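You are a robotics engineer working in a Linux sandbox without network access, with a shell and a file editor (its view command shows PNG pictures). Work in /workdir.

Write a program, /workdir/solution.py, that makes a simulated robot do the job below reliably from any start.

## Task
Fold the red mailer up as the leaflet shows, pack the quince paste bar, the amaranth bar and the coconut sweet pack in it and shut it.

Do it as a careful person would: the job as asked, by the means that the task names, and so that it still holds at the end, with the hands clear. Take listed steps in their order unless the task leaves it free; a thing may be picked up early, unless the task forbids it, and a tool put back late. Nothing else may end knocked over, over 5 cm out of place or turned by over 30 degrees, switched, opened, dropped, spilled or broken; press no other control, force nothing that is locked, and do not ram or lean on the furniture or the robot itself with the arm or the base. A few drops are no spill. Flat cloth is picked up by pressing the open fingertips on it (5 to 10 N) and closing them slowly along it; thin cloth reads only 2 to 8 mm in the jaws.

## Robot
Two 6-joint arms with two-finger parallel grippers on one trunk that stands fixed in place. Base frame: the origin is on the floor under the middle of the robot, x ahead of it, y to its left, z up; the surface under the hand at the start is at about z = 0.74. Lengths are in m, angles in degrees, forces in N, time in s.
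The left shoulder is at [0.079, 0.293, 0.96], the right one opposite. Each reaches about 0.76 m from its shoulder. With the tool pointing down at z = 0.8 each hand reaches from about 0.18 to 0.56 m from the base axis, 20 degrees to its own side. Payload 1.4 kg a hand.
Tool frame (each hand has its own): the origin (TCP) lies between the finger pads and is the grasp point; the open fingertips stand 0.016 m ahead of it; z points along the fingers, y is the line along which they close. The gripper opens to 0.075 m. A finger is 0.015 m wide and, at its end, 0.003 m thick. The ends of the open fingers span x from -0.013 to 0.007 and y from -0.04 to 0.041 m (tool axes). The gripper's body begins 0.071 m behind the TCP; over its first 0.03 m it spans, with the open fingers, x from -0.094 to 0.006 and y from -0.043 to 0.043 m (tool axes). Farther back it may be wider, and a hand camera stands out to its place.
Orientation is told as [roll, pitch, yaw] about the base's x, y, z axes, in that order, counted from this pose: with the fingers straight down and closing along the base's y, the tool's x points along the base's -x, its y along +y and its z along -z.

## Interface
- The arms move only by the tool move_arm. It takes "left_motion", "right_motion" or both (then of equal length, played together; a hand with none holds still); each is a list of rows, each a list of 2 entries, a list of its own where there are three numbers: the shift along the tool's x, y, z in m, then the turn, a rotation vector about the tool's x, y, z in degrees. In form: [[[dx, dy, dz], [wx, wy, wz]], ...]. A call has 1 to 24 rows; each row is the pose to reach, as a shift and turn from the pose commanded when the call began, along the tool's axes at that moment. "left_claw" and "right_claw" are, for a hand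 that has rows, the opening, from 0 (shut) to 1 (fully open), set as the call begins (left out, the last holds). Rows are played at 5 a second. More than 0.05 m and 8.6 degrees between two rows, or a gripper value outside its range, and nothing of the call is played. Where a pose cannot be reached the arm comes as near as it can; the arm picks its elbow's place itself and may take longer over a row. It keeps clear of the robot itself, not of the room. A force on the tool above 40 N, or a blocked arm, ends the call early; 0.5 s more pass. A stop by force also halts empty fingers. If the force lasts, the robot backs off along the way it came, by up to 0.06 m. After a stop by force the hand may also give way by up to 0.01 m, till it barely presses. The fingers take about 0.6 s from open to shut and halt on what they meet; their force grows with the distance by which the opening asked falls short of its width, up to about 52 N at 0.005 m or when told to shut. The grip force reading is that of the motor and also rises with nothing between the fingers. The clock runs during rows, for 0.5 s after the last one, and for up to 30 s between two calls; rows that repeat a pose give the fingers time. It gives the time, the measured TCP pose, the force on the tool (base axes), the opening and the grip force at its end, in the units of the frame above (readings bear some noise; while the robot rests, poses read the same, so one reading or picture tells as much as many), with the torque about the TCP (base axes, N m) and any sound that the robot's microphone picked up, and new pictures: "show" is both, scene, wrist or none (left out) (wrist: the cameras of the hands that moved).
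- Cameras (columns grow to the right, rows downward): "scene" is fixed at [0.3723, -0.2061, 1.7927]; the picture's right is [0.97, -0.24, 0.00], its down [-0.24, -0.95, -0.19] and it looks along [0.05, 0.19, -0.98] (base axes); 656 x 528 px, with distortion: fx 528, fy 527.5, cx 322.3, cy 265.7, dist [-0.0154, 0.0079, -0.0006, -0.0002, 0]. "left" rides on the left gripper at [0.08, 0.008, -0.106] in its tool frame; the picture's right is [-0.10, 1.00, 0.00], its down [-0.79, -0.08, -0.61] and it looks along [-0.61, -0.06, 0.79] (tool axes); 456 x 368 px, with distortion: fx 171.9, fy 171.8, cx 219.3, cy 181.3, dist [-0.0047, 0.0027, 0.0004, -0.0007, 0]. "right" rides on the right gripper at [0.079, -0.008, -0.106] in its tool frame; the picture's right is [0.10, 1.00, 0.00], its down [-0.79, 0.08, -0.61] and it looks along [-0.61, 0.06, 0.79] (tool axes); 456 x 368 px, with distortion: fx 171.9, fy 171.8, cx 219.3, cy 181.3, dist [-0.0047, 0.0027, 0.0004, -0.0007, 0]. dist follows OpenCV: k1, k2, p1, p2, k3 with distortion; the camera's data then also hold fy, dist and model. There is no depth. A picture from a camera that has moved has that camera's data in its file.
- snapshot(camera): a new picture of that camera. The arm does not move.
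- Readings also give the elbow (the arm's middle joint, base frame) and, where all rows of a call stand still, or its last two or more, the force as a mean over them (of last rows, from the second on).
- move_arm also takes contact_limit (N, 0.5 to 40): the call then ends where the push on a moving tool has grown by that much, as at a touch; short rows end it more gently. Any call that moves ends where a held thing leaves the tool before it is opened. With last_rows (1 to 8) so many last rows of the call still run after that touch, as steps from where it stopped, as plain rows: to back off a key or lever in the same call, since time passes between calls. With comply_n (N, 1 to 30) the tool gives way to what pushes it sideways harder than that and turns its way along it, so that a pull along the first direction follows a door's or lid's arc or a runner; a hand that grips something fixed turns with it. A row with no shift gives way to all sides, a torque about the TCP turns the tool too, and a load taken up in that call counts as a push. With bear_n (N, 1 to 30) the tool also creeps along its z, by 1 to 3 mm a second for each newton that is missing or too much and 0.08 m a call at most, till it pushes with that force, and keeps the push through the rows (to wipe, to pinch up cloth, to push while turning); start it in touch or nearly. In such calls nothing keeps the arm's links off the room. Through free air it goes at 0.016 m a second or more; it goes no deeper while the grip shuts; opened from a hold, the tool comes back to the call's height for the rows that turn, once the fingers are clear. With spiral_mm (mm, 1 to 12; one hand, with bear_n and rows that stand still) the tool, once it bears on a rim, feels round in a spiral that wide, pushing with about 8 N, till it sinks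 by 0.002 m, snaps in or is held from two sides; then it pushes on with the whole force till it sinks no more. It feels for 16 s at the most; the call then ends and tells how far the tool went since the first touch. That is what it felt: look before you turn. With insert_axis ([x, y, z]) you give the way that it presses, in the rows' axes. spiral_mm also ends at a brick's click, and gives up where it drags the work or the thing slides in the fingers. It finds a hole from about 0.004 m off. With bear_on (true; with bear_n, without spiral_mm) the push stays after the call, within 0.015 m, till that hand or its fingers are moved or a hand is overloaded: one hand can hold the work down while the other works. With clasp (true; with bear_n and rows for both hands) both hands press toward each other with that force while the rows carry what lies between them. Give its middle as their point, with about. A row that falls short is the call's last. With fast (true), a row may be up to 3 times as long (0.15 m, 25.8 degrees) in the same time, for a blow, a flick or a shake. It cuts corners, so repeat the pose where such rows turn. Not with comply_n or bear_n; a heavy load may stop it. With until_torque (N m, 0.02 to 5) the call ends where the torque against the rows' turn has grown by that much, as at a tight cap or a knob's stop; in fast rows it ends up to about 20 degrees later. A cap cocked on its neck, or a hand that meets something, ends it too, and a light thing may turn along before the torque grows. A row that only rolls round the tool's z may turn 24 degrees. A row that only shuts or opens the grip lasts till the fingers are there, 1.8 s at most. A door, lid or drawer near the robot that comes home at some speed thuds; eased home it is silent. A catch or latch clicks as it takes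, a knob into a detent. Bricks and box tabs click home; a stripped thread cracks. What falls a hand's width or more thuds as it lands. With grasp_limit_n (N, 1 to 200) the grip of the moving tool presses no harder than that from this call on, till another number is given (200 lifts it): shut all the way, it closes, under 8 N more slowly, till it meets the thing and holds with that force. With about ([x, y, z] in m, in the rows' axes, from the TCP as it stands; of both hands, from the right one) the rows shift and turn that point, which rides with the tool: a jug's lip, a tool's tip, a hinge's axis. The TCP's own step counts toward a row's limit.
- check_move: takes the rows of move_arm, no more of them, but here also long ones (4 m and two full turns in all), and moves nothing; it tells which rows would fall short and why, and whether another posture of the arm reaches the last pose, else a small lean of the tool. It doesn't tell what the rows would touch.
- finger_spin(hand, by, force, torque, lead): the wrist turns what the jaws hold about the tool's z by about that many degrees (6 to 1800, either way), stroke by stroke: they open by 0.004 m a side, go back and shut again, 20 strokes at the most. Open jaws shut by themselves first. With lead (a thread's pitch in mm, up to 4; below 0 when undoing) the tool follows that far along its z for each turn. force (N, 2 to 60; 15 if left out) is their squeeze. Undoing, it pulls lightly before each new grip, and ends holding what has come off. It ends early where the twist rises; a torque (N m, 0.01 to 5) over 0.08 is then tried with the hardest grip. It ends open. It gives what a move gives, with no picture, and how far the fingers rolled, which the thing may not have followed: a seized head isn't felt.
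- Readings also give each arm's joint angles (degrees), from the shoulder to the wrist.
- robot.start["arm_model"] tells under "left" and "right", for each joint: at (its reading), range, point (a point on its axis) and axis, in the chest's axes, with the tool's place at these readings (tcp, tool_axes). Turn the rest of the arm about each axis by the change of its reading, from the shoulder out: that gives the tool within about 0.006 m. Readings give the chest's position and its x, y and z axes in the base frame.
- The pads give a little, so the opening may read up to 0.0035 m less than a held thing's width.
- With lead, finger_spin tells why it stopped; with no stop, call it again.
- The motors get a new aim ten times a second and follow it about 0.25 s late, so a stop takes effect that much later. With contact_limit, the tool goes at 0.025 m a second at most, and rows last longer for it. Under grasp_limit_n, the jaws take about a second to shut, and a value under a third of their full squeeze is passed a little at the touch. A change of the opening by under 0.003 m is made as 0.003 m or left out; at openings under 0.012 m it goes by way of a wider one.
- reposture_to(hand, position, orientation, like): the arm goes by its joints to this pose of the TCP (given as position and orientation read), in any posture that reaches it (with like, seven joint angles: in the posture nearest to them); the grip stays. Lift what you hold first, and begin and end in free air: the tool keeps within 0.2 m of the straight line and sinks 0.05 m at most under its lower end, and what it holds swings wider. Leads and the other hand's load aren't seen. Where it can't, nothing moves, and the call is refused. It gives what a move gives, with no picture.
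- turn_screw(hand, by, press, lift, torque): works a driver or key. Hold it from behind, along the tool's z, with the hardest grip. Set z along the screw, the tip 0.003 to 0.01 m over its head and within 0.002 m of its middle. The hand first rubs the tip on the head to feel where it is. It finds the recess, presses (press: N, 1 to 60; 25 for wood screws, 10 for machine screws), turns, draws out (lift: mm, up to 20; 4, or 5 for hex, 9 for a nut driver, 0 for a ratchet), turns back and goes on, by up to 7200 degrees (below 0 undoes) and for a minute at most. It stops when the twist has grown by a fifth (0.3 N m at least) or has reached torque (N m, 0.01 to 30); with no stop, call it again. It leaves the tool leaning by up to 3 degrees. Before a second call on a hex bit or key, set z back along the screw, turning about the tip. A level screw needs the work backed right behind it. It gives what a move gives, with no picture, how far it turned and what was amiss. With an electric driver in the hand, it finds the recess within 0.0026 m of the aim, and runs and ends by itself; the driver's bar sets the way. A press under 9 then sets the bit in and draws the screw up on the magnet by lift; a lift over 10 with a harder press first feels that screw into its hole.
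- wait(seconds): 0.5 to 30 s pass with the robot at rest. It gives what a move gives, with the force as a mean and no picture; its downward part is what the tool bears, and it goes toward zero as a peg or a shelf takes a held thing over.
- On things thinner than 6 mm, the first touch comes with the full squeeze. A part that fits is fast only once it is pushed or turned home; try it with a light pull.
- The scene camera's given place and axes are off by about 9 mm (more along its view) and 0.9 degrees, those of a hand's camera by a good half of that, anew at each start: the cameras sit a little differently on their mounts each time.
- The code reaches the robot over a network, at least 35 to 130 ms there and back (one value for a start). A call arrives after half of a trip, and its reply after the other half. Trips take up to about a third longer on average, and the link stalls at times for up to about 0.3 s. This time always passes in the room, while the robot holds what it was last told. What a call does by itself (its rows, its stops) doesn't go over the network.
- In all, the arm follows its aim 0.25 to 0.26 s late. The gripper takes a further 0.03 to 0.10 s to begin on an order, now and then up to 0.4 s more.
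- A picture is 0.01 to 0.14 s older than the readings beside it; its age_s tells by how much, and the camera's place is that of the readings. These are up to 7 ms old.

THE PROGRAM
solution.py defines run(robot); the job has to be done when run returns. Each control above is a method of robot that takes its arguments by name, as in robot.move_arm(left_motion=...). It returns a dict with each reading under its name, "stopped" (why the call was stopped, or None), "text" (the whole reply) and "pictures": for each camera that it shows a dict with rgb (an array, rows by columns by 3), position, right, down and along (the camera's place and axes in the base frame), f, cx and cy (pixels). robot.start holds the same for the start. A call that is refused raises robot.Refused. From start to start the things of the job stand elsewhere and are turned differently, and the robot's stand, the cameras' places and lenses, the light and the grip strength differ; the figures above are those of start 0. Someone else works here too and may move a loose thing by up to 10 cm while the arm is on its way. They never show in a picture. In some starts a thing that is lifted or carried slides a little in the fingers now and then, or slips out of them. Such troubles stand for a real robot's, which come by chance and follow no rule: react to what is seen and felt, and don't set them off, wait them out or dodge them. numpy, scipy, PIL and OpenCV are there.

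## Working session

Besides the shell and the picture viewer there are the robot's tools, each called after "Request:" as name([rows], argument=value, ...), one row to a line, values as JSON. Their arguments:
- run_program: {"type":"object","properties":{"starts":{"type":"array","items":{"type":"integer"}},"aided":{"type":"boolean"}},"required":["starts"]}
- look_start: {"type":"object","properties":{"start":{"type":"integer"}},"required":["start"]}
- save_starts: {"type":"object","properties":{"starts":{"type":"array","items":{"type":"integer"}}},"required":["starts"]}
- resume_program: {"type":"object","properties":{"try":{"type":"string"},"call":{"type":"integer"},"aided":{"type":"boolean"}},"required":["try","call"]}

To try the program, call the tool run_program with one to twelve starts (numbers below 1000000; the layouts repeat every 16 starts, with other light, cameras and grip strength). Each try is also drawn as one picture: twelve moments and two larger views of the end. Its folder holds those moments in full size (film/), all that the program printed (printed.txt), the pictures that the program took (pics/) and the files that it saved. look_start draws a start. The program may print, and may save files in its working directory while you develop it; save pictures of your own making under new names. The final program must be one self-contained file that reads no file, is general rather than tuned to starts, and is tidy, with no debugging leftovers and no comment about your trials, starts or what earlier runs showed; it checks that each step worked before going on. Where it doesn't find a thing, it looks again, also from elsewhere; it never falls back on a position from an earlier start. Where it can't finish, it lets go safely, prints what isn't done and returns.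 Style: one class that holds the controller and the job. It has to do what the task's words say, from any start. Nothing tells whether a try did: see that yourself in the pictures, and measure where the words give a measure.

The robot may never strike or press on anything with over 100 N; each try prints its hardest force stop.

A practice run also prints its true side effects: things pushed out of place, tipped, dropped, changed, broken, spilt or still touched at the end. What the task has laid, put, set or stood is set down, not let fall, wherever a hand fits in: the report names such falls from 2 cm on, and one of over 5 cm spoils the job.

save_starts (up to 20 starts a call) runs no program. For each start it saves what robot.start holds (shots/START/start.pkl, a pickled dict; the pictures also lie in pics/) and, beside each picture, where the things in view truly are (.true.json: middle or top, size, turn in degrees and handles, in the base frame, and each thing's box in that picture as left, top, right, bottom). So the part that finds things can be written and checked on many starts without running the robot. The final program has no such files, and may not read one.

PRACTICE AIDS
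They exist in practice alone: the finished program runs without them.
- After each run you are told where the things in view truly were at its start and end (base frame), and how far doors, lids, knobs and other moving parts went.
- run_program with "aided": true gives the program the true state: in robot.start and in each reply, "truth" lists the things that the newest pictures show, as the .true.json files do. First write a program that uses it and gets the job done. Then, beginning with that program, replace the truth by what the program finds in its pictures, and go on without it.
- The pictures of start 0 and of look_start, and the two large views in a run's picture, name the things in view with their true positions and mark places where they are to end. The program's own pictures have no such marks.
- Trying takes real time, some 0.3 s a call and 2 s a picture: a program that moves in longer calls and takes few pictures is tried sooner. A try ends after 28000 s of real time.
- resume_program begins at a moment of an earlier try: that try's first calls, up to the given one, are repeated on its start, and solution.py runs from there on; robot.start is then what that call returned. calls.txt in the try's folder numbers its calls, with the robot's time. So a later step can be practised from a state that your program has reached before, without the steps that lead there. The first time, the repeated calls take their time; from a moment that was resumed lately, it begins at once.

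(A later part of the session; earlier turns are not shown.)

```bash
cd /workdir; cat dev/job.py
```

```text
from eyes import *

PRESS_SPOTS = np.array([(u, v, 0.) for u, v in [(0, -80), (0, 0), (0, 90), (0, 170), (0, 250)] + [
    (s * u, v) for s in (1, -1) for u, v in [(185, 0), (110, 0), (70, -80), (70, 90), (85, 185)]]])
INLAND = cv2.erode(np.uint8(CHART >= 0), np.ones((41, 41)), borderValue=0)
SLOTS = dict(zip(SWEETS, (52, -52, 0)))
SIDE_FOLDED = {'outer': 90, 'top': 80, 'inner': 100, 'front ear': 90, 'back ear': 90}
OTHER = dict(zip(HANDS, HANDS[::-1]))


def upright(hand, p):
    """A pose with the fingers down, or as near to that as the reach allows."""
    toward, far = bearing(hand, p)
    return p, tool(180, min(40., max(0., far - 400) / 4), toward)


class Job(Eyes):
    def stroke(self, course, spots):
        """The poses of both hands, as far as they can follow a course from these two spots and stay on the card."""
        poses = []
        for (R, t), (lagging, origin) in course:
            tips = spots @ R.T + t
            cells = np.clip((((tips - origin) @ lagging)[:, :2] + (230, 125)) * 2, 0, (919, 839)).astype(int)
            pair = {h: upright(h, p) for h, p in zip(HANDS, tips)}
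            if (tips[0, 1] - tips[1, 1] < 130 or tips[:, 0].min() < max(self.edge + 25, 240) or not INLAND[cells[:, 1], cells[:, 0]].all()
                    or any(self.joints(h, pose)[1] < 6 for h, pose in pair.items())):
                break
            poses.append(pair)
        return poses

    def slide(self, shift, turn):
        """Slides the flat blank under two pressing hands. They slip on it, most of all outward, so they go farther than it is to go."""
        centre, now = self.centroid(), figures(self.box)[2]
        far, outward = np.linalg.norm(shift), max(shift[0], 0) * heading(0)

        def pose(k, slip):
            R = rot('z', now + k * (turn + slip * (.7 * turn + np.clip(2 * turn, -9, 9))))
            return R, centre + k * (shift + slip * (.35 * shift + .6 * outward + min(far, 8) * unit(shift))) - R @ CENTROID
        course = [(pose(k, 1), pose(k, 0)) for k in np.linspace(0, 1, int((far + outward[0] / 2) / 16 + abs(turn) / 4.5) + 4)]
        pairs = [np.array([a, b]) for a in PRESS_SPOTS for b in PRESS_SPOTS if 190 < np.linalg.norm(a - b) < 340]
        poses = max((self.stroke(course, pair) for pair in pairs), key=lambda P: len(P) and
                    len(P) - max(bearing(h, pair[h][0])[1] for pair in P for h in HANDS) / 500);print('stroke',len(poses),len(course),shift.round(),round(turn))
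        if len(poses) < 2:
            raise RuntimeError('the hands cannot reach the flat mailer')
        self.swing({h: (p + 70 * UP, R) for h, (p, R) in poses[0].items()}, dict.fromkeys(HANDS, 0))
        self.move({h: [(p + 14 * UP, R)] for h, (p, R) in poses[0].items()})
        self.move({h: [self.aim(h)] for h in HANDS}, hold=12, bear_n=4);self.show('left','down');self.show('right','down')
        for hand in HANDS:
            self.touched(hand, CARD)
        self.sent = {h: self.reading(h) for h in HANDS}
        low = {h: self.where(h)[0][2] - 1.5 for h in HANDS}
        self.move({h: [(pair[h][0] + low[h] * UP, pair[h][1]) for pair in poses[1:]] for h in HANDS}, hold=2, bear_n=4)
        self.sent = {h: self.reading(h) for h in HANDS}
        self.move({h: [(self.aim(h)[0] + 70 * UP, self.aim(h)[1])] for h in HANDS})

    def lay_out(self):
        """Brings the flat blank in front of the robot, its lid to one side. As it turns it creeps toward the table's edge."""
        for _ in range(16):
            views = self.rest()
            self.box = placed(*find_blank(views)[0]);self.compare('flat')
            shift, turn = (self.station, 0, 0) - self.centroid(), wrap(-2 * figures(self.box)[2]) / 2
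            if np.linalg.norm(shift) < 22 and abs(turn) < 8:
                return
            most = max(0, self.centroid()[0] - self.edge - 35) * .6 * (np.linalg.norm(shift) < 90)
            self.slide(shift + min(abs(turn), 30) * heading(0), np.clip(turn, -most, most))
        raise RuntimeError('the flat mailer could not be slid into place')

    def nip(self, hand, edge, out, camera):
        """Starts a flat flap: one finger hooks its edge, the other bears on the card inside the crease, and the hand rolls."""
        inward = -heading(out)

        def pose(tilt, reach, z):
            return finger(np.array([*edge, z]) + reach * inward, tool(camera, tilt, out), inward, 75)
        self.reach({hand: pose(-3.5, 69, 45)}, {hand: 75})
        self.go(hand, pose(-3.5, 69, 12))
        self.go(hand, pose(-3.5, 69, 1), pose(-3.5, 84, 1), pose(-3.5, 80, -10), step=10)
        self.show(hand,'press')
        self.go(hand, pose(-3.5, 82, -10), claw=0, hold=2, grasp_limit_n=12)
        self.show(hand,'shut')
        self.go(hand, *[pose(t, 86 + t * .2, -11 - t * .2) for t in (4, 11, 18, 25, 32)])
        self.show(hand,'rolled')
        p, R = self.local(*self.where(hand))
        self.go(hand, (p + 25 * UP, R), pose(-3.5, 69, 40), claw=75, grasp_limit_n=200)

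    def start_flaps(self, fore, aft):
        for hand, name, v in ((fore, 'front', -117), (aft, 'tuck', 284)):
            if self.bend[name] < 7:
                self.nip(hand, (30 * SIDE[fore], v), math.copysign(90, v), 90 + 90 * SIDE[fore])

    def on(self, panel, u, v, **bent):
        """A point of a panel in the box's frame, with the creases as last seen but for those given."""
        R, t = panel_frames(dict(self.bend, **bent), (np.eye(3), np.zeros(3)))[panel]
        return R @ [u, v, 0] + t

    def astray(self):
        """How far the box has to be shifted and turned to stand before the robot, its lid away."""
        return (self.station, 0, 0) - self.box[1], wrap(self.facing - figures(self.box)[2])

    def squared(self):
        shift, turn = self.astray()
        return np.linalg.norm(shift / (14, 25, 1)) < 1 and abs(turn) < 6

    def carry(self):
        """Takes the box by its front wall and slides it to its place."""
        (shift, turn), now = self.astray(), figures(self.box)[2]
        course = [(rot('z', now + k * turn), self.box[1] + k * shift) for k in np.linspace(0, 1, 11)]

        def follow(hand, p, R):
            rooms = [self.joints(hand, (B @ p + t, B @ R))[1] for B, t in course]
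            return next((k for k, room in enumerate(rooms) if room < 4), len(rooms)), R[2, 2] < -.99, min(rooms)
        grips = [(h, np.array([u, -59 - 36 * math.sin(math.radians(tilt)), 38]), tool(camera, tilt, 90))
                 for h in HANDS for u in (-40, 40) for camera in (0, 180) for tilt in (15, 0, -12)]
        hand, p, R = max(grips, key=lambda grip: follow(*grip))
        steps, over = follow(hand, p, R)[0], self.on('front', p[0], -117)
        if steps < 2:
            raise RuntimeError('the front wall is out of reach')
        if self.local(*self.aim(hand))[0][1] > 120:
            self.reach({hand: ([p[0], 170, 275], R)}, {hand: 36})
            self.go(hand, ([p[0], -40, 268], R), (over + 50 * UP, R), step=45)
        else:
            self.reach({hand: (over + 50 * UP, R)}, {hand: 36})
        self.go(hand, (over + 20 * UP, R), ((over + p) / 2 * (1, 1, 0) + 38 * UP, R))
        self.go(hand, (p, R), claw=0, hold=4, grasp_limit_n=25);self.show(hand,'pinched')
        self.move({hand: [(B @ p + t, B @ R) for B, t in course[1:steps]]}, hold=1)
        self.box = course[steps - 1];self.show(hand,'turned')
        self.go(hand, (p, R), (over + 50 * UP, R), claw=50, grasp_limit_n=200, step=20)
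        if steps < 7:
            self.go(hand, ([p[0], -60, 268], R), step=45)

    def raise_back(self, fore, aft):
        camera, behind = 90 + 90 * SIDE[fore], heading(90)
        holder = tool(camera, 43, 90)

        def lifter(v, z, tilt=55, opening=75):
            return finger([0, v, z], tool(camera, tilt, -90), behind, opening)

        def swept(angle, radius=170, *grip):
            return lifter(*(rot('x', angle) @ [0, radius, 0] + [0, 59, 0])[1:], *grip)
        self.reach({fore: ([0, -30, 50], holder), aft: lifter(296, 40)}, {fore: 0, aft: 75})
        self.both({fore: [([0, -30, z], holder) for z in (10, -14)], aft: [lifter(296, z) for z in (14, 5)]}, step=15, hold=1)
        self.go(aft, lifter(284, 5), lifter(272, 6), lifter(258, 10), swept(8, 197), swept(22, 196), swept(38, 194), step=45);self.show(aft,'in')
        self.go(aft, swept(20, 197, 60), lifter(254, 11, 70), lifter(206, 11, 72), swept(22, 150, 72), step=45);self.show(aft,'in')
        self.go(aft, *[swept(a, 150, min(72, 102 - a), 24) for a in range(22, 107, 14)], claw=24, step=45);self.show(aft,'swept')
        self.go(aft, swept(106, 157, -4), swept(105, 162, 35), swept(111, 162, 64), swept(118, 159, 72), swept(118, 135, 72), swept(116, 90, 72),
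                claw=75, step=45)
        self.show(aft,'mid');self.show(fore)
        self.go(aft, swept(120, 70, 70, 0), swept(128, 50, 66, 0), swept(141, 47, 50, 0), swept(158, 46, 34, 0), claw=0, step=15)
        for _ in range(6):
            self.show(aft,'deep')
            (p, R), high = self.aim(aft), self.where(aft)[0][2] - 21
            if high < 1 or np.linalg.norm(self.force(aft)) > 31:
                break
            self.shift(aft, min(6., 1.8 * high) * R[:, 2], step=3.1)
        self.dwell(10);self.show(aft,'top')
        self.go(aft, swept(135, 44, 45, 0), lifter(50, 44, 55, 0), lifter(70, 46, 70, 0), lifter(120, 50, 70, 0), step=20);self.show(aft,'off')
        self.both({aft: [([0, 210, 90], tool(camera, 50, -90))], fore: [([0, -45, 60], holder)]}, step=45)

    def raise_front(self, fore, aft):
        camera, far = 90 + 90 * SIDE[fore], SIDE[fore]
        holder = tool(camera, 15, camera + 180)

        def pusher(out, z, tilt=55, opening=24):
            return finger([-28 * far, -59 - out, z], tool(camera, tilt, 90), heading(-90), opening)
        self.reach({aft: ([-25 * far, 170, 275], holder), fore: pusher(69, 60)}, {fore: 24, aft: 0})
        self.go(aft, ([-25 * far, -20, 270], holder), ([-25 * far, -20, 70], holder), step=45)
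        self.both({aft: [([-25 * far, 6, z], holder) for z in (10, -6)], fore: [pusher(69, z) for z in (14, 5)]}, step=15, hold=1)
        self.go(fore, *[pusher(*p) for p in ((57, 5), (38, 7), (36, 18), (33, 30), (24, 42), (10, 50), (-12, 49))], step=15);self.show(fore,'up')
        self.go(fore, *[pusher(*p) for p in ((10, 48), (34, 34), (62, 44))])
        self.go(fore, pusher(55, 36, 56, 0), claw=0)
        self.go(fore, *[pusher(out, z, 56, 0) for out, z in ((36, 33), (24, 43), (10, 50), (-6, 50), (-22, 43), (-39, 31))], step=15)
        self.dwell(4);self.show(fore,'top')
        self.go(fore, *[pusher(out, z, 56, 0) for out, z in ((-10, 45), (30, 38), (70, 90))])
        self.go(aft, ([-25 * far, -20, 90], holder), ([-25 * far, -20, 270], holder), ([-25 * far, 170, 275], holder), step=45)

    def inward(self, hand, tilt=28):
        """The hand's axes with its camera outward and its fingers leaning in toward the box's middle."""
        return tool(90 - 90 * SIDE[hand], tilt, 90 + 90 * SIDE[hand])

    def fold_ears(self, hand, other):
        s = SIDE[hand]
        slant, level = tool(90 + 125 * s, 42, 90 + 60 * s), tool(270, 58, 90 + 90 * s)

        def on_ear(wall, angle, aside=(0, 0, 0)):
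            name, give = f'{hand} {wall} ear', np.interp(angle, (-20, 10, 60, 100), (0, 18, 18, 5))
            p = self.on(name, s * 137, 85 if wall == 'back' else -85, **{name: angle, wall: self.bend[wall] + give})
            return np.array([p[0], p[1], max(p[2], 27)]) + aside, slant
        outside = (s * 60, 0, 50)
        self.reach({other: ([-s * 55, -10, 90], self.inward(other)), hand: on_ear('front', -35, outside)}, {hand: 0, other: 0})
        self.both({other: [([-s * 55, -10, z], self.inward(other)) for z in (15, 5, -4)], hand: [on_ear('front', -35)]});self.show(other,'hold')
        behind = [([s * u, v, z], level) for u, v, z in ((200, 60, 60), (185, 118, 45), (122, 118, 27), (128, 55, 27))]
        for wall, approach, first in (('front', [], -15), ('back', behind, 50)):
            self.go(hand, *approach, *[on_ear(wall, a) for a in np.linspace(first, 130, int((130 - first) / 20) + 1)], step=30)
            self.dwell(2);self.show(hand,wall)
            self.go(hand, on_ear(wall, 90), on_ear(wall, 55), on_ear(wall, 55, outside))
        self.go(other, ([-s * 45, -10, 90], self.inward(other)))

    def beside(self, hand, u, z, tilt, opening, lean=24, v=-15):
        """The pose that has the tip of the hand's outer finger at (u, z), the jaws across a side wall."""
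        s = SIDE[hand]
        return finger([s * u, v, z], tool(270, tilt, 90 + 90 * s) @ rot('y', -lean), [s, 0, -.5], opening)

    def take_front(self, hand):
        """Pinches the front wall on the hand's own side and holds it upright."""
        s, R = SIDE[hand], self.inward(hand)
        top = self.on('front', s * 55, -117)
        self.go(hand, (top + 25 * UP, R), ([s * 55, (top[1] - 59) / 2, 35], R), ([s * 55, -61, 35], R), claw=36, grasp_limit_n=200)
        self.go(hand, ([s * 55, -59, 35], R), claw=0, hold=3)

    def let_go(self, hand):
        p, R = self.local(*self.where(hand))
        self.go(hand, (p, R), (p, R), (p + 75 * UP, R), claw=36, grasp_limit_n=200)

    def crease_side(self, hand, other):
        """The other hand tips the box, so that a finger gets under the side, and leans the front wall out, so that its ear gives way.
        The finger sweeps the side up and over. If the side's top is creased already, it bears on the wall below that."""
        s, holder, deep = SIDE[hand], self.inward(other), self.bend[f'{hand} top'] > 18
        tilt, opening, short = (68, 75, 25) if deep else (55, 48, 0)

        def at(u, z, lean=24, tilt=55):
            return self.beside(hand, u, z, tilt, opening, lean, -32)

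        def around(u, z, radius, angle, *leans):
            return at(*(np.array([u, z]) + radius * heading(angle)[:2]), *leans)
        self.reach({other: ([-s * 55, -70, 110], holder), hand: at(238, 40, 0, tilt)}, {hand: opening, other: 36})
        self.take_front(other);self.show(other,'pinch')
        self.both({other: [([-s * 55, -55, 68], rot('x', -10) @ holder)], hand: [at(238, 8, 0, tilt)]}, step=20, hold=1);self.show(other,'lift')
        self.go(hand, at(170 - short, 8, 0, tilt), step=15);self.show(hand,'under')
        self.go(other, ([-s * 55, -62, 32], rot('x', 12) @ holder), step=15);self.show(hand,'lowered')
        self.go(hand, *[around(98, 0, radius - short, a, min(24, a / 2), tilt) for radius, a in ((74, 16), (75, 32), (77, 50))], step=20);self.show(hand,'half')
        self.both({hand: [around(98, 0, 80 - short, 70, 24, tilt), around(98, 0, 86, 90)], other: [([-s * 55, -59, 32], holder)]}, step=20);self.show(hand,'up')
        self.go(hand, *[around(90, 58, 44, a) for a in (95, 120, 145, 165)], step=20)
        self.show(hand,'over')
        self.go(hand, at(70, 98), at(120, 100), at(168, 80))
        self.show(hand,'off')
        self.let_go(other)

    def lock_side(self, hand, other):
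        """The jaws stand the side up, roll its inner wall down over the ears and squeeze till its tabs click home."""
< truncated lines 239-363 >
... 40, 75)]
            room, gap = min(room for _, room in postures[:2]), min(trunk_gap(*forward(hand, q)) for q, _ in postures)
            barred = any(np.linalg.norm(p - q) < 25 and np.linalg.norm(unspin(R @ S.T)) < 22 for q, S in self.barred)
            if room > 3 and gap > least_gap and not barred:
                grips.append((abs(skew) + abs(lean - 35) / 3 + 4 * abs(roll) - min(room, 25) / 4 - min(gap, 40), hand, p, R))
        return min(grips, key=lambda grip: grip[0])[1:] if grips else None

    def take(self, name, **ways):
        """Goes for a sweet, looks again from above it and grips it. Gives the grip, or None if the sweet has to be sought anew."""
        hand, p, R = self.best_grip(name, **ways)
        self.swing({hand: (p + 75 * UP, R)}, {hand: 75}, hold=8)
        found = self.spot([self.view(hand)], name, near=p) and self.best_grip(name, **ways);self.compare(name)
        if found and found[0] == hand and np.linalg.norm(found[1] - p) < 25 and np.linalg.norm(unspin(found[2] @ R.T)) < 30:
            _, p, R = found
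            if self.move({hand: [(p + 32 * UP, R)]}) and self.move({hand: [(p, R)]}, step=8, hold=1, contact_limit=12):
                self.grip(hand, 0, limit=5, hold=6);self.show(hand,'gripped')
                if self.holding(hand):
                    return found
            elif 'out of reach' in self.state['text']:
                self.barred.append((p, R))
            self.grip(hand, 75)
            self.shift(hand, 75 * UP)
        return None

    def holding(self, hand):
        return 36 < self.opening(hand) < 52

    def free_spot(self, name):
        """A bare place for a sweet beside the work, or None."""
        x, y, own = CELL_X, CELL_Y, self.sweets[name]
        free = cv2.blur(np.float32(self.bare | (np.hypot(x - own[0], y - own[1]) < 60)), (29, 25)) > .93
        free &= (x > max(self.edge + 75, 320)) & (x < 520) & (y * np.sign(own[1]) > 375) & (np.abs(y) < 560)
        for other in self.sweets.values():
            if other is not None and other is not own:
                free &= np.hypot((x - other[0]) / 125, (y - other[1]) / 100) > 1
        cost = np.where(free, np.hypot(x - 420, 2 * np.abs(y) - 760), np.inf)
        return np.array([x.flat[cost.argmin()], y.flat[cost.argmin()], 0]) if free.any() else None

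    def deliver(self, grip, way, landing):
        """Carries a gripped sweet along a way and sets it down. If the way is barred, it goes back to where it lay."""
        hand, p, R = grip
        try:
            arrived = self.move({hand: [(p + 36 * UP, R), *way]}, step=40, hold=1)
        except self.troubles:
            arrived = False
        if self.holding(hand):
            if not arrived:
                way, landing = [(p + max(36, self.aim(hand)[0][2]) * UP, R)], (p, R)
                self.move({hand: way})
            self.move({hand: [landing]}, step=20, hold=2);self.show(hand,'down')
            self.grip(hand, self.opening(hand) + 8)
            self.move({hand: way[:-3:-1]}, step=40)

    def drag(self, name, spot):
        """Strokes a sweet that cannot be gripped where it lies toward a spot, with the fingertips on its top."""
        middle = np.array([*self.sweets[name][:2], 0])
        hand, way = HANDS[int(middle[1] < 0)], unit(spot - middle)
        start, (toward, far) = middle - 12 * way, bearing(hand, middle)
        R = tool(toward - 90 * SIDE[hand], np.interp(far, (400, 680), (0, 62)), toward)
        self.swing({hand: (start + 95 * UP, R)}, {hand: 0}, hold=8)
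        self.move({hand: [(start + 35 * UP, R)]}, step=15, hold=2);self.show(hand,'over')
        low = np.interp(far, (400, 680), (17, 8)) * UP
        self.move({hand: [(start + low, R), (start + 85 * way + low, R)]}, step=10, hold=1);self.show(hand,'drawn')
        self.shift(hand, 80 * UP)

    def set_aside(self, name):
        """Puts a sweet where it is out of the way and easy to take."""
        ways = dict(leans=(35, 20, 0, 42, -20), rolls=(0, 8, -8), skews=(0, 14, -14, 28, -28), least_gap=8)
        spot = self.free_spot(name)
        grip = self.best_grip(name, **ways) and self.take(name, **ways)
        if grip:
            hand, p, R = grip
            p, R = spot + p * UP, rot('z', 90 - math.degrees(math.atan2(R[1, 1], R[0, 1]))) @ R
            self.deliver(grip, [(p + 36 * UP, R)], (p, R))
            self.shift(hand, 40 * UP)
        elif self.sweets[name] is not None and not self.best_grip(name, **ways):
            self.drag(name, spot)

    def clear_room(self, names, margin=350):
        """Sets those sweets aside that are in the way or hard to take, one after another."""
        for _ in range(len(names) + 8):
            views = self.peer_aside()
            self.bare = chart_bare(views)
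            for name in names:
                self.spot(views, name) or self.seek(name);self.compare(name)
            awkward = [name for name in names if (abs(self.sweets[name][1]) < margin or not self.best_grip(name))
                       and self.free_spot(name) is not None]
            if not awkward:
                return
            for name in {self.sweets[name][1] > 0: name for name in awkward}.values():
                self.set_aside(name)

    def within(self, u, v, turn, above=0):
        """The pose (table frame) of a hand that holds a sweet in the box, leaning clear of the lid and the nearer side."""
        roll = rot('y', np.clip(-u / 5, -11, 11))
        return self.world((u, v, 13) + above * roll @ UP, roll @ rot('z', turn) @ tool(270, 35, 90))

    def pack(self, name):
        if self.sweets[name] is None or not self.best_grip(name):
            self.clear_room([name], 200)
        grip = self.best_grip(name) and self.take(name)
        if grip:
            s, slot, self.sweets[name] = SIDE[grip[0]], self.slot(name), None
            p, R = self.within(*slot)
            way = [(self.box[0] @ q + self.box[1], R) for q in ((s * 260, -10, 45), (s * 190, -5, 93))]
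            self.deliver(grip, way + [self.within(*slot, 80)], (p, R))

    def slot(self, name):
        """A sweet's place in the box, as (u, v, turn). The last one goes midway between the others."""
        others = [self.packed[other][0] for other in SWEETS[:2] if other in self.packed]
        return np.array([SLOTS[name] or (np.mean(others) if len(others) == 2 else 0), 6., 0])

    def stowed(self, name):
        """Whether a sweet is in the box, and notes where it lies."""
        found = self.boxed(name)
        if found:
            self.packed[name] = found
        return bool(found)

    def seated(self, name):
        """Whether a sweet in the box leaves room for those still to come, as far as can be seen."""
        return name == SWEETS[-1] or not self.stowed(name) or (np.abs(self.packed[name] - self.slot(name)) < (8, 12, 8)).all()

    def reseat(self, name):
        """Takes a sweet that lies amiss in the box again and puts it in its place."""
        (u, v, turn), slot = self.packed[name], self.slot(name)
        if abs(u) > 57:
            return self.nudge(name)
        hand, turn = HANDS[int((turn if abs(turn) > 20 else u) > 0)], np.clip(turn, -70, 70)
        outside = self.box[0] @ (SIDE[hand] * 190, -5, 100) + self.box[1], self.within(*slot)[1]
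        self.swing({hand: outside}, {hand: 60})
        self.move({hand: [self.within(u, v, turn, 85), self.within(u, v, turn, 36)]})
        self.move({hand: [self.within(u, v, turn)]}, step=8, hold=1, contact_limit=8)
        if self.where(hand)[0][2] < 19:
            self.grip(hand, 0, limit=5, hold=6);self.show(hand,'on')
        if self.holding(hand):
            self.move({hand: [self.within(u, v, turn, 26), self.within(*slot, 26), self.within(*slot)]}, step=15, hold=2)
        self.grip(hand, max(52, self.opening(hand) + 8));self.show(hand,'slid')
        self.move({hand: [(self.aim(hand)[0] + 85 * UP, self.aim(hand)[1]), outside]}, step=40)

    def clear_of_flaps(self, name):
        """Whether a sweet in the box leaves room for the wings and the tuck flap, as far as can be seen."""
        if not self.stowed(name):
            return True
        u, v, turn = self.packed[name]
        corners = SWEET_CORNERS @ rot('z', 90 + turn).T + (u, v, 0)
        return np.abs(corners[:, 0]).max() < 84.5 and corners[:, 1].min() > -49

    def nudge(self, name):
        """Draws a sweet to its place under the fingertips, while the other hand keeps the box from following."""
        start, goal = np.array(self.packed[name][:2]), self.slot(name)[:2]
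        hand = HANDS[int(start[0] > 0)]
        s, other, goal = SIDE[hand], OTHER[hand], goal + 11 * unit(goal - start)
        outside, stop = ((s * 190, -25, 100), self.local(*self.within(*start, 0))[1]), self.inward(other, 55)
        self.reach({other: ([-s * 160, 0, 50], stop), hand: outside}, dict.fromkeys(HANDS, 0))
        self.go(other, ([-s * 103, 0, 20], stop))
        self.move({hand: [self.within(start[0], -25, 0, 85), self.within(*start, 0, 36)]})
        self.move({hand: [self.within(*start, 0)]}, step=8, contact_limit=4);self.show(hand,'on')
        z = self.local(*self.where(hand))[0][2] - 17
        self.move({hand: [self.within(*start, 0, z), self.within(*goal, 0, z)]}, step=6, hold=1);self.show(hand,'slid')
        self.move({hand: [self.within(*(goal - 8 * unit(goal - start)), 0, 36), self.within(goal[0], -25, 0, 85)]})
        self.both({hand: [outside], other: [([-s * 160, 0, 50], stop)]})

    def withdraw(self):
        """Lets go and lifts the hands clear, the one that holds the box steady last."""
        for hand in sorted(HANDS, key=self.opening, reverse=True):
            self.grip(hand, self.opening(hand) + 30 * (self.opening(hand) > 1))
            if trunk_gap(*self.aim(hand)) < 30:
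                self.shift(hand, 50 * heading(0))
            p, R = self.aim(hand)
            if p[2] < 200:
                self.move({hand: [(p - 25 * R[:, 2], R), (p - 25 * R[:, 2] + 80 * UP, R)]})

    def achieve(self, what, done, step, expected, tries=3):
        """Takes a step and looks at the outcome, till that is as it should be."""
        for attempt in range(tries):
            if done():
                return
            try:
                self.attempt = attempt
                step()
            except self.troubles as trouble:
                print(f'While trying to {what}: {trouble}.')
                self.withdraw()
            try:
                self.look(**expected)
            except self.troubles:
                self.withdraw()
                self.look(**expected)
        if not done():
            raise RuntimeError(f'could not {what}')

    def bent(self, least, *creases):
        return lambda: all(self.bend[name] > least for name in creases)

    def prepare(self):
        self.edge = find_edge(self.calibrate())
        self.station = max(388., self.edge + 70)
        self.clear_room(SWEETS)
        self.lay_out()
        self.calibrate()
        self.rest(())

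    def make_walls(self):
        fore, aft = HANDS[::-1] if abs(figures(self.box)[2]) < 90 else HANDS
        self.achieve('start the flaps', self.bent(7, 'front', 'tuck'), lambda: self.start_flaps(fore, aft), {'front': 10, 'tuck': 10}, 10)
        self.achieve('raise the back wall', self.bent(82, 'back'), lambda: self.raise_back(fore, aft),
                     {'back': 95, 'lid': -13, 'tuck': 8, 'left back ear': -44, 'right back ear': -44})
        self.achieve('raise the front wall', self.bent(68, 'front'), lambda: self.raise_front(fore, aft), {'front': 78})

    def square(self, facing=-90., nearer=0.):
        self.facing, self.station = facing, max(388. - nearer, self.edge + 70 - nearer * .7)
        self.achieve('set the box straight', self.squared, self.carry, {})

    def make_ears(self):
        for hand in HANDS[::-1]:
            ears = f'{hand} front ear', f'{hand} back ear'
            self.square()
            self.achieve(f'fold the {hand} ears in', self.bent(60, *ears), lambda: self.fold_ears(hand, OTHER[hand]), dict.fromkeys(ears, 76))

    def make_sides(self):
        for hand in HANDS[::-1]:
            outer, top, inner = (f'{hand} {part}' for part in ('outer', 'top', 'inner'))
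            self.square()
            self.achieve(f'crease the {hand} side', self.bent(25, outer), lambda: self.crease_side(hand, OTHER[hand]), {outer: 45, top: 34, inner: 2})
            self.achieve(f'lock the {hand} side', lambda: inner in self.locked, lambda: self.lock_side(hand, OTHER[hand]),
                         {outer: 48, top: 45, inner: 35}, 4)

    def fill(self):
        for name in SWEETS:
            self.achieve(f'pack the {name}', lambda: self.stowed(name), lambda: self.pack(name), {}, 5);print(self.boxed(name) and np.round(self.boxed(name)),self.inside())
            with contextlib.suppress(RuntimeError):
                self.achieve(f'straighten the {name}', lambda: self.seated(name), lambda: self.reseat(name), {}, 4)

    def make_lid(self):
        for hand in HANDS[::-1] * 2:
            wing, opposite = f'{hand} wing', f'{OTHER[hand]} wing'
            if self.bend[wing] <= 84:
                self.square()
                self.achieve(f'fold the {wing}', self.bent(84, wing), lambda: self.fold_wing(hand, OTHER[hand]),
                             {wing: 88, opposite: self.bend[opposite]}, 4)
        self.achieve('fold the tuck flap', self.bent(36, 'tuck'), lambda: self.fold_tuck('right'), {'tuck': 44})

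    def close(self):
        def lower():
            for name in SWEETS:
                with contextlib.suppress(RuntimeError):
                    self.achieve(f'draw the {name} clear of the flaps', lambda: self.clear_of_flaps(name), lambda: self.nudge(name), {}, 2)
            self.make_lid()
            self.square(-78., 14.)
            self.lower_lid('right')
        self.achieve('lower the lid', self.bent(25, 'lid'), lower, {'lid': 38, 'left wing': 88, 'right wing': 88})
        self.achieve('tuck the flap in', self.bent(64, 'lid'), lambda: self.shut('right', 'left'), {'lid': 76, 'tuck': 100})
        self.achieve('press the lid home', self.bent(86, 'lid'), lambda: self.press_home('right'), {'lid': 91, 'tuck': 89})

    def work(self):
        stages = {'lay the things out': self.prepare, 'raise the walls': self.make_walls, 'fold the ears in': self.make_ears,
                  'lock the sides': self.make_sides, 'pack the sweets': self.fill, 'fold the wings and the tuck flap': self.make_lid,
                  'shut the lid': self.close}
        for name in list(stages):
            try:
                stages[name]()
            except self.troubles as trouble:
                print(f'Stopped: {trouble}. Not done: {"; ".join(stages)}.')
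                with contextlib.suppress(*self.troubles):
                    self.withdraw()
                    self.rest(())
                return
            del stages[name]
        print('The mailer is folded, packed and shut.')
```

```bash
cd /workdir; sed -n 236,366p dev/job.py
```

```text
    def lock_side(self, hand, other):
        """The jaws stand the side up, roll its inner wall down over the ears and squeeze till its tabs click home."""
        def at(*args):
            return self.beside(hand, *args)
        self.reach({other: ([SIDE[other] * 55, -70, 110], self.inward(other)), hand: at(185, 75, 75, 75)}, {hand: 75, other: 36})
        self.take_front(other);self.show(other,'pinch')
        self.go(hand, at(168, 48, 75, 75))
        self.go(hand, at(99, 48, 75, 75), step=20);self.show(hand,'backed')
        self.go(hand, at(99, 48, 68, 52), at(99, 48, 0, 52), claw=52);self.show(hand,'rolled')
        self.go(hand, at(99, 35, 0, 40), claw=40, step=8);self.show(hand,'down')
        self.go(hand, at(99, 22, 0, 33), at(99, 11, 0, 33), claw=33, step=8);self.show(hand,'down')
        self.clicks = 0
        for _ in range(4):
            if self.opening(hand) > 11:
                self.go(hand, at(100, 11, 0, 26), claw=26, hold=1)
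                self.go(hand, at(99, 12, 0, 9), at(99, 15, 0, 9), claw=0, grasp_limit_n=200, hold=3);self.show(hand,'shut')
            if self.clicks < 2 and self.opening(hand) <= 11:
                self.go(hand, at(104, 20, 0, 20), at(104, 32, 0, 20), claw=20, hold=1)
                self.go(hand, at(99, 32, 0, 9), claw=0, grasp_limit_n=16, hold=3)
                self.go(hand, at(99, 17, 0, 9), step=4);self.show(hand,'drag')
            if self.clicks >= 2:
                break
        self.go(hand, at(110, 28, 0, 30), at(110, 100, 0, 30), claw=30, grasp_limit_n=200)
        if self.clicks >= 2:
            folded = {f'{hand} {name}': angle for name, angle in SIDE_FOLDED.items()} | {'front': 89, 'back': 89}
            self.bend.update(folded)
            self.locked.update(folded)
        self.let_go(other)

    def fold_wing(self, hand, other):
        """One finger sweeps the wing round, in an arc that allows for the give of both hands, and the jaws press it flat."""
        lid, hinge = rot('x', self.bend['back'] + self.bend['lid'] - 90), self.on('lid', 0, 116.9)

        def at(u, ahead, opening=60, up=66, hand=hand, tilt=66):
            return finger(hinge + lid @ [SIDE[hand] * u, -ahead, up], lid @ self.inward(hand, tilt), lid @ [0, -1, 0], opening)

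        def holder(back, opening):
            return at(46 + .79 * back, opening / 2, opening, 93 + .62 * back, other, 52)
        size = np.interp(self.bend[f'{hand} wing'], (10, 60), (1, .7)) * (1, .85, 1.1, .75)[self.attempt]
        sweep = [at(87 + out * size, ahead * size) for out, ahead in ((30, 18), (25, 33), (17, 45), (8, 50), (-2, 52), (-15, 49), (-29, 37))]
        self.reach({other: holder(110, 48), hand: at(175, -26)}, {other: 48, hand: 60})
        self.both({other: [holder(0, 48)], hand: [at(117, -26)]})
        self.go(other, holder(0, 0), claw=0, hold=3);self.show(other,'hold')
        self.go(hand, *sweep, at(53, 18), step=9);self.show(hand,'swept')
        self.go(hand, at(60, 6, 9), claw=0, hold=3);self.show(hand,'flat')
        self.go(hand, at(60, 36, 75), at(70, 62, 75), at(175, 62, 75), claw=75, grasp_limit_n=200)
        self.go(other, holder(0, 48), holder(0, 48), holder(110, 48), claw=48)

    def settle(self, hand, pose, within=2., most=28.):
        """Brings a loaded hand to a pose in the box's frame, aiming beyond it by as much as the hand gives."""
        for _ in range(3):
            miss = pose[0] - self.local(*self.where(hand))[0]
            if np.linalg.norm(miss) < within:
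                break
            beyond = self.local(*self.aim(hand))[0] + miss - pose[0]
            self.go(hand, (pose[0] + unit(beyond) * min(most, np.linalg.norm(beyond)), pose[1]), step=8)

    def outside(self, panel, u, v, lid, tuck, off=4.5):
        """A point just off the outer face of the lid or its tuck flap; `lid` counts from upright."""
        R, t = panel_frames(dict(self.bend, lid=lid + 90 - self.bend['back'], tuck=tuck), (np.eye(3), np.zeros(3)))[panel]
        return R @ [u, v, -off] + t

    def lower_lid(self, hand):
        s, lean, rest = SIDE[hand], self.bend['back'] + self.bend['lid'] - 90, self.bend['tuck']

        def at(lid, tuck, above=0):
            return self.outside('tuck', s * 10, 250, lid, tuck) + above * UP, self.inward(hand, 38)
        self.reach({hand: (at(lean, rest, 50)[0] + (s * 130, 0, 0), at(0, 0)[1])}, {hand: 0})
        self.go(hand, at(lean, rest, 50), at(lean, rest, 4));self.show(hand,'on')
        for a in (15, 28, 41, 55, 68):
            self.go(hand, *[at(b, rest + 10, -6) for b in (a - 7, a)], step=15);self.show(hand,str(a))
            if np.linalg.norm(self.where(hand)[0] - self.aim(hand)[0]) > 16:
                break
        self.dwell(1)
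        self.go(hand, at(a - 18, rest), at(a - 38, rest, 5), at(a - 38, rest, 40), step=20)

    def shut(self, hand, other):
        s, lean, rest = SIDE[hand], self.bend['back'] + self.bend['lid'] - 90, self.bend['tuck']
        stop, slant = rot('x', -20) @ self.inward(other, 35), tool(90 - 90 * s, 36, 90 + 12 * s)

        def on_tuck(lid, tuck, give=(0, 0), v=267):
            return finger(self.outside('tuck', s * 5, v, lid, tuck, 1.5) + (0, *give), slant, [0, -1, 0], 40)
        above = on_tuck(lean, rest, (0, 30))[0] + (s * 140, 0, 0), slant
        self.reach({other: ([-s * 170, 85, 80], stop), hand: above}, {hand: 40, other: 0})
        self.go(hand, on_tuck(lean, rest, (0, 30)), on_tuck(lean, rest), on_tuck(54, rest + 8, (0, -2)), step=20);self.show(hand,'down')
        self.go(other, ([-s * 14, 84, 40], stop), step=25, hold=2)
        self.go(other, ([-s * 11, 68, 16], stop), ([-s * 10, 66, 6], stop), ([-s * 12, 66, -9], stop), step=9);self.show(other,'stop')
        self.go(hand, on_tuck(54, 70, (2, 2)), on_tuck(54, 90, (6, 5)), step=10);self.show(hand,'90')
        self.go(hand, on_tuck(55, 110, (10, 8)), step=10);self.show(hand,'110')
        self.settle(hand, on_tuck(55, 110));self.show(hand,'settled');self.show(other)
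        give = (self.local(*self.aim(hand))[0] - on_tuck(55, 110)[0])[1:]
        self.go(hand, on_tuck(62, 110, give - (0, 3)), on_tuck(69, 108, give - (0, 6)), step=8, hold=1);self.show(hand,'in')
        self.go(hand, on_tuck(67, 108, (-20, 12)), on_tuck(67, 108, (-40, 60)), on_tuck(lean, rest, (0, 35)), above, step=25);self.show(hand,'off')
        self.go(other, ([-s * 12, 74, 10], stop), ([-s * 20, 90, 45], stop), ([-s * 170, 90, 90], stop), step=40)

    def press_home(self, hand):
        def at(lid, above):
            return self.outside('lid', 0, 215, lid, 0) + above * UP, self.inward(hand, 18)
        self.reach({hand: at(66, 45)}, {hand: 0})
        self.go(hand, at(68, 2), at(80, -2), at(91, -5), step=15, hold=2);self.show(hand,'home')
        self.dwell(2)
        self.go(hand, at(91, 60))

    def fold_tuck(self, hand):
        s, lean = SIDE[hand], self.bend['back'] + self.bend['lid'] - 90

        def at(tuck, back=0, press=0):
            R = rot('x', lean + tuck) @ self.inward(hand, 68)
            return self.on('tuck', s * 52, 250, tuck=tuck) - back * R[:, 2] - press * UP, R
        now = self.bend['tuck']
        self.reach({hand: at(now, 90)}, {hand: 40})
        self.go(hand, at(now))
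        self.go(hand, at(now), claw=0, hold=3);self.show(hand,'pinch')
        fold = [at(a, 0, 14) for a in np.arange(now, 108, 7.5)]
        fold = [pose for pose in fold if self.joints(hand, self.world(*pose))[1] > 3]
        self.go(hand, *fold, hold=8, turn=8);self.show(hand,'top')
        self.go(hand, at(75, 0, 8), at(52));self.show(hand,'back')
        self.go(hand, at(52), at(52), at(52, 90), claw=26)

    def best_grip(self, name, leans=(35,), rolls=(0,), skews=(0, 14, -14), least_gap=33):
        """The hand and the pose that take a sweet across its width most squarely, or None if none is within reach."""
        x, y, yaw = self.sweets[name]
        hand, grips = HANDS[int(y < 0)], []
        for skew, end, lean, roll in itertools.product(skews, (0, 180), leans, rolls):
            camera = yaw + skew + end
            p, R = np.array([x, y, 7 + .55 * abs(roll)]), spin(roll * heading(camera)) @ tool(camera, lean, camera + 180)
            postures = [self.joints(hand, (p + z * UP, R)) for z in (0, 40, 75)]
            room, gap = min(room for _, room in postures[:2]), min(trunk_gap(*forward(hand, q)) for q, _ in postures)
            barred = any(np.linalg.norm(p - q) < 25 and np.linalg.norm(unspin(R @ S.T)) < 22 for q, S in self.barred)
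            if room > 3 and gap > least_gap and not barred:
```

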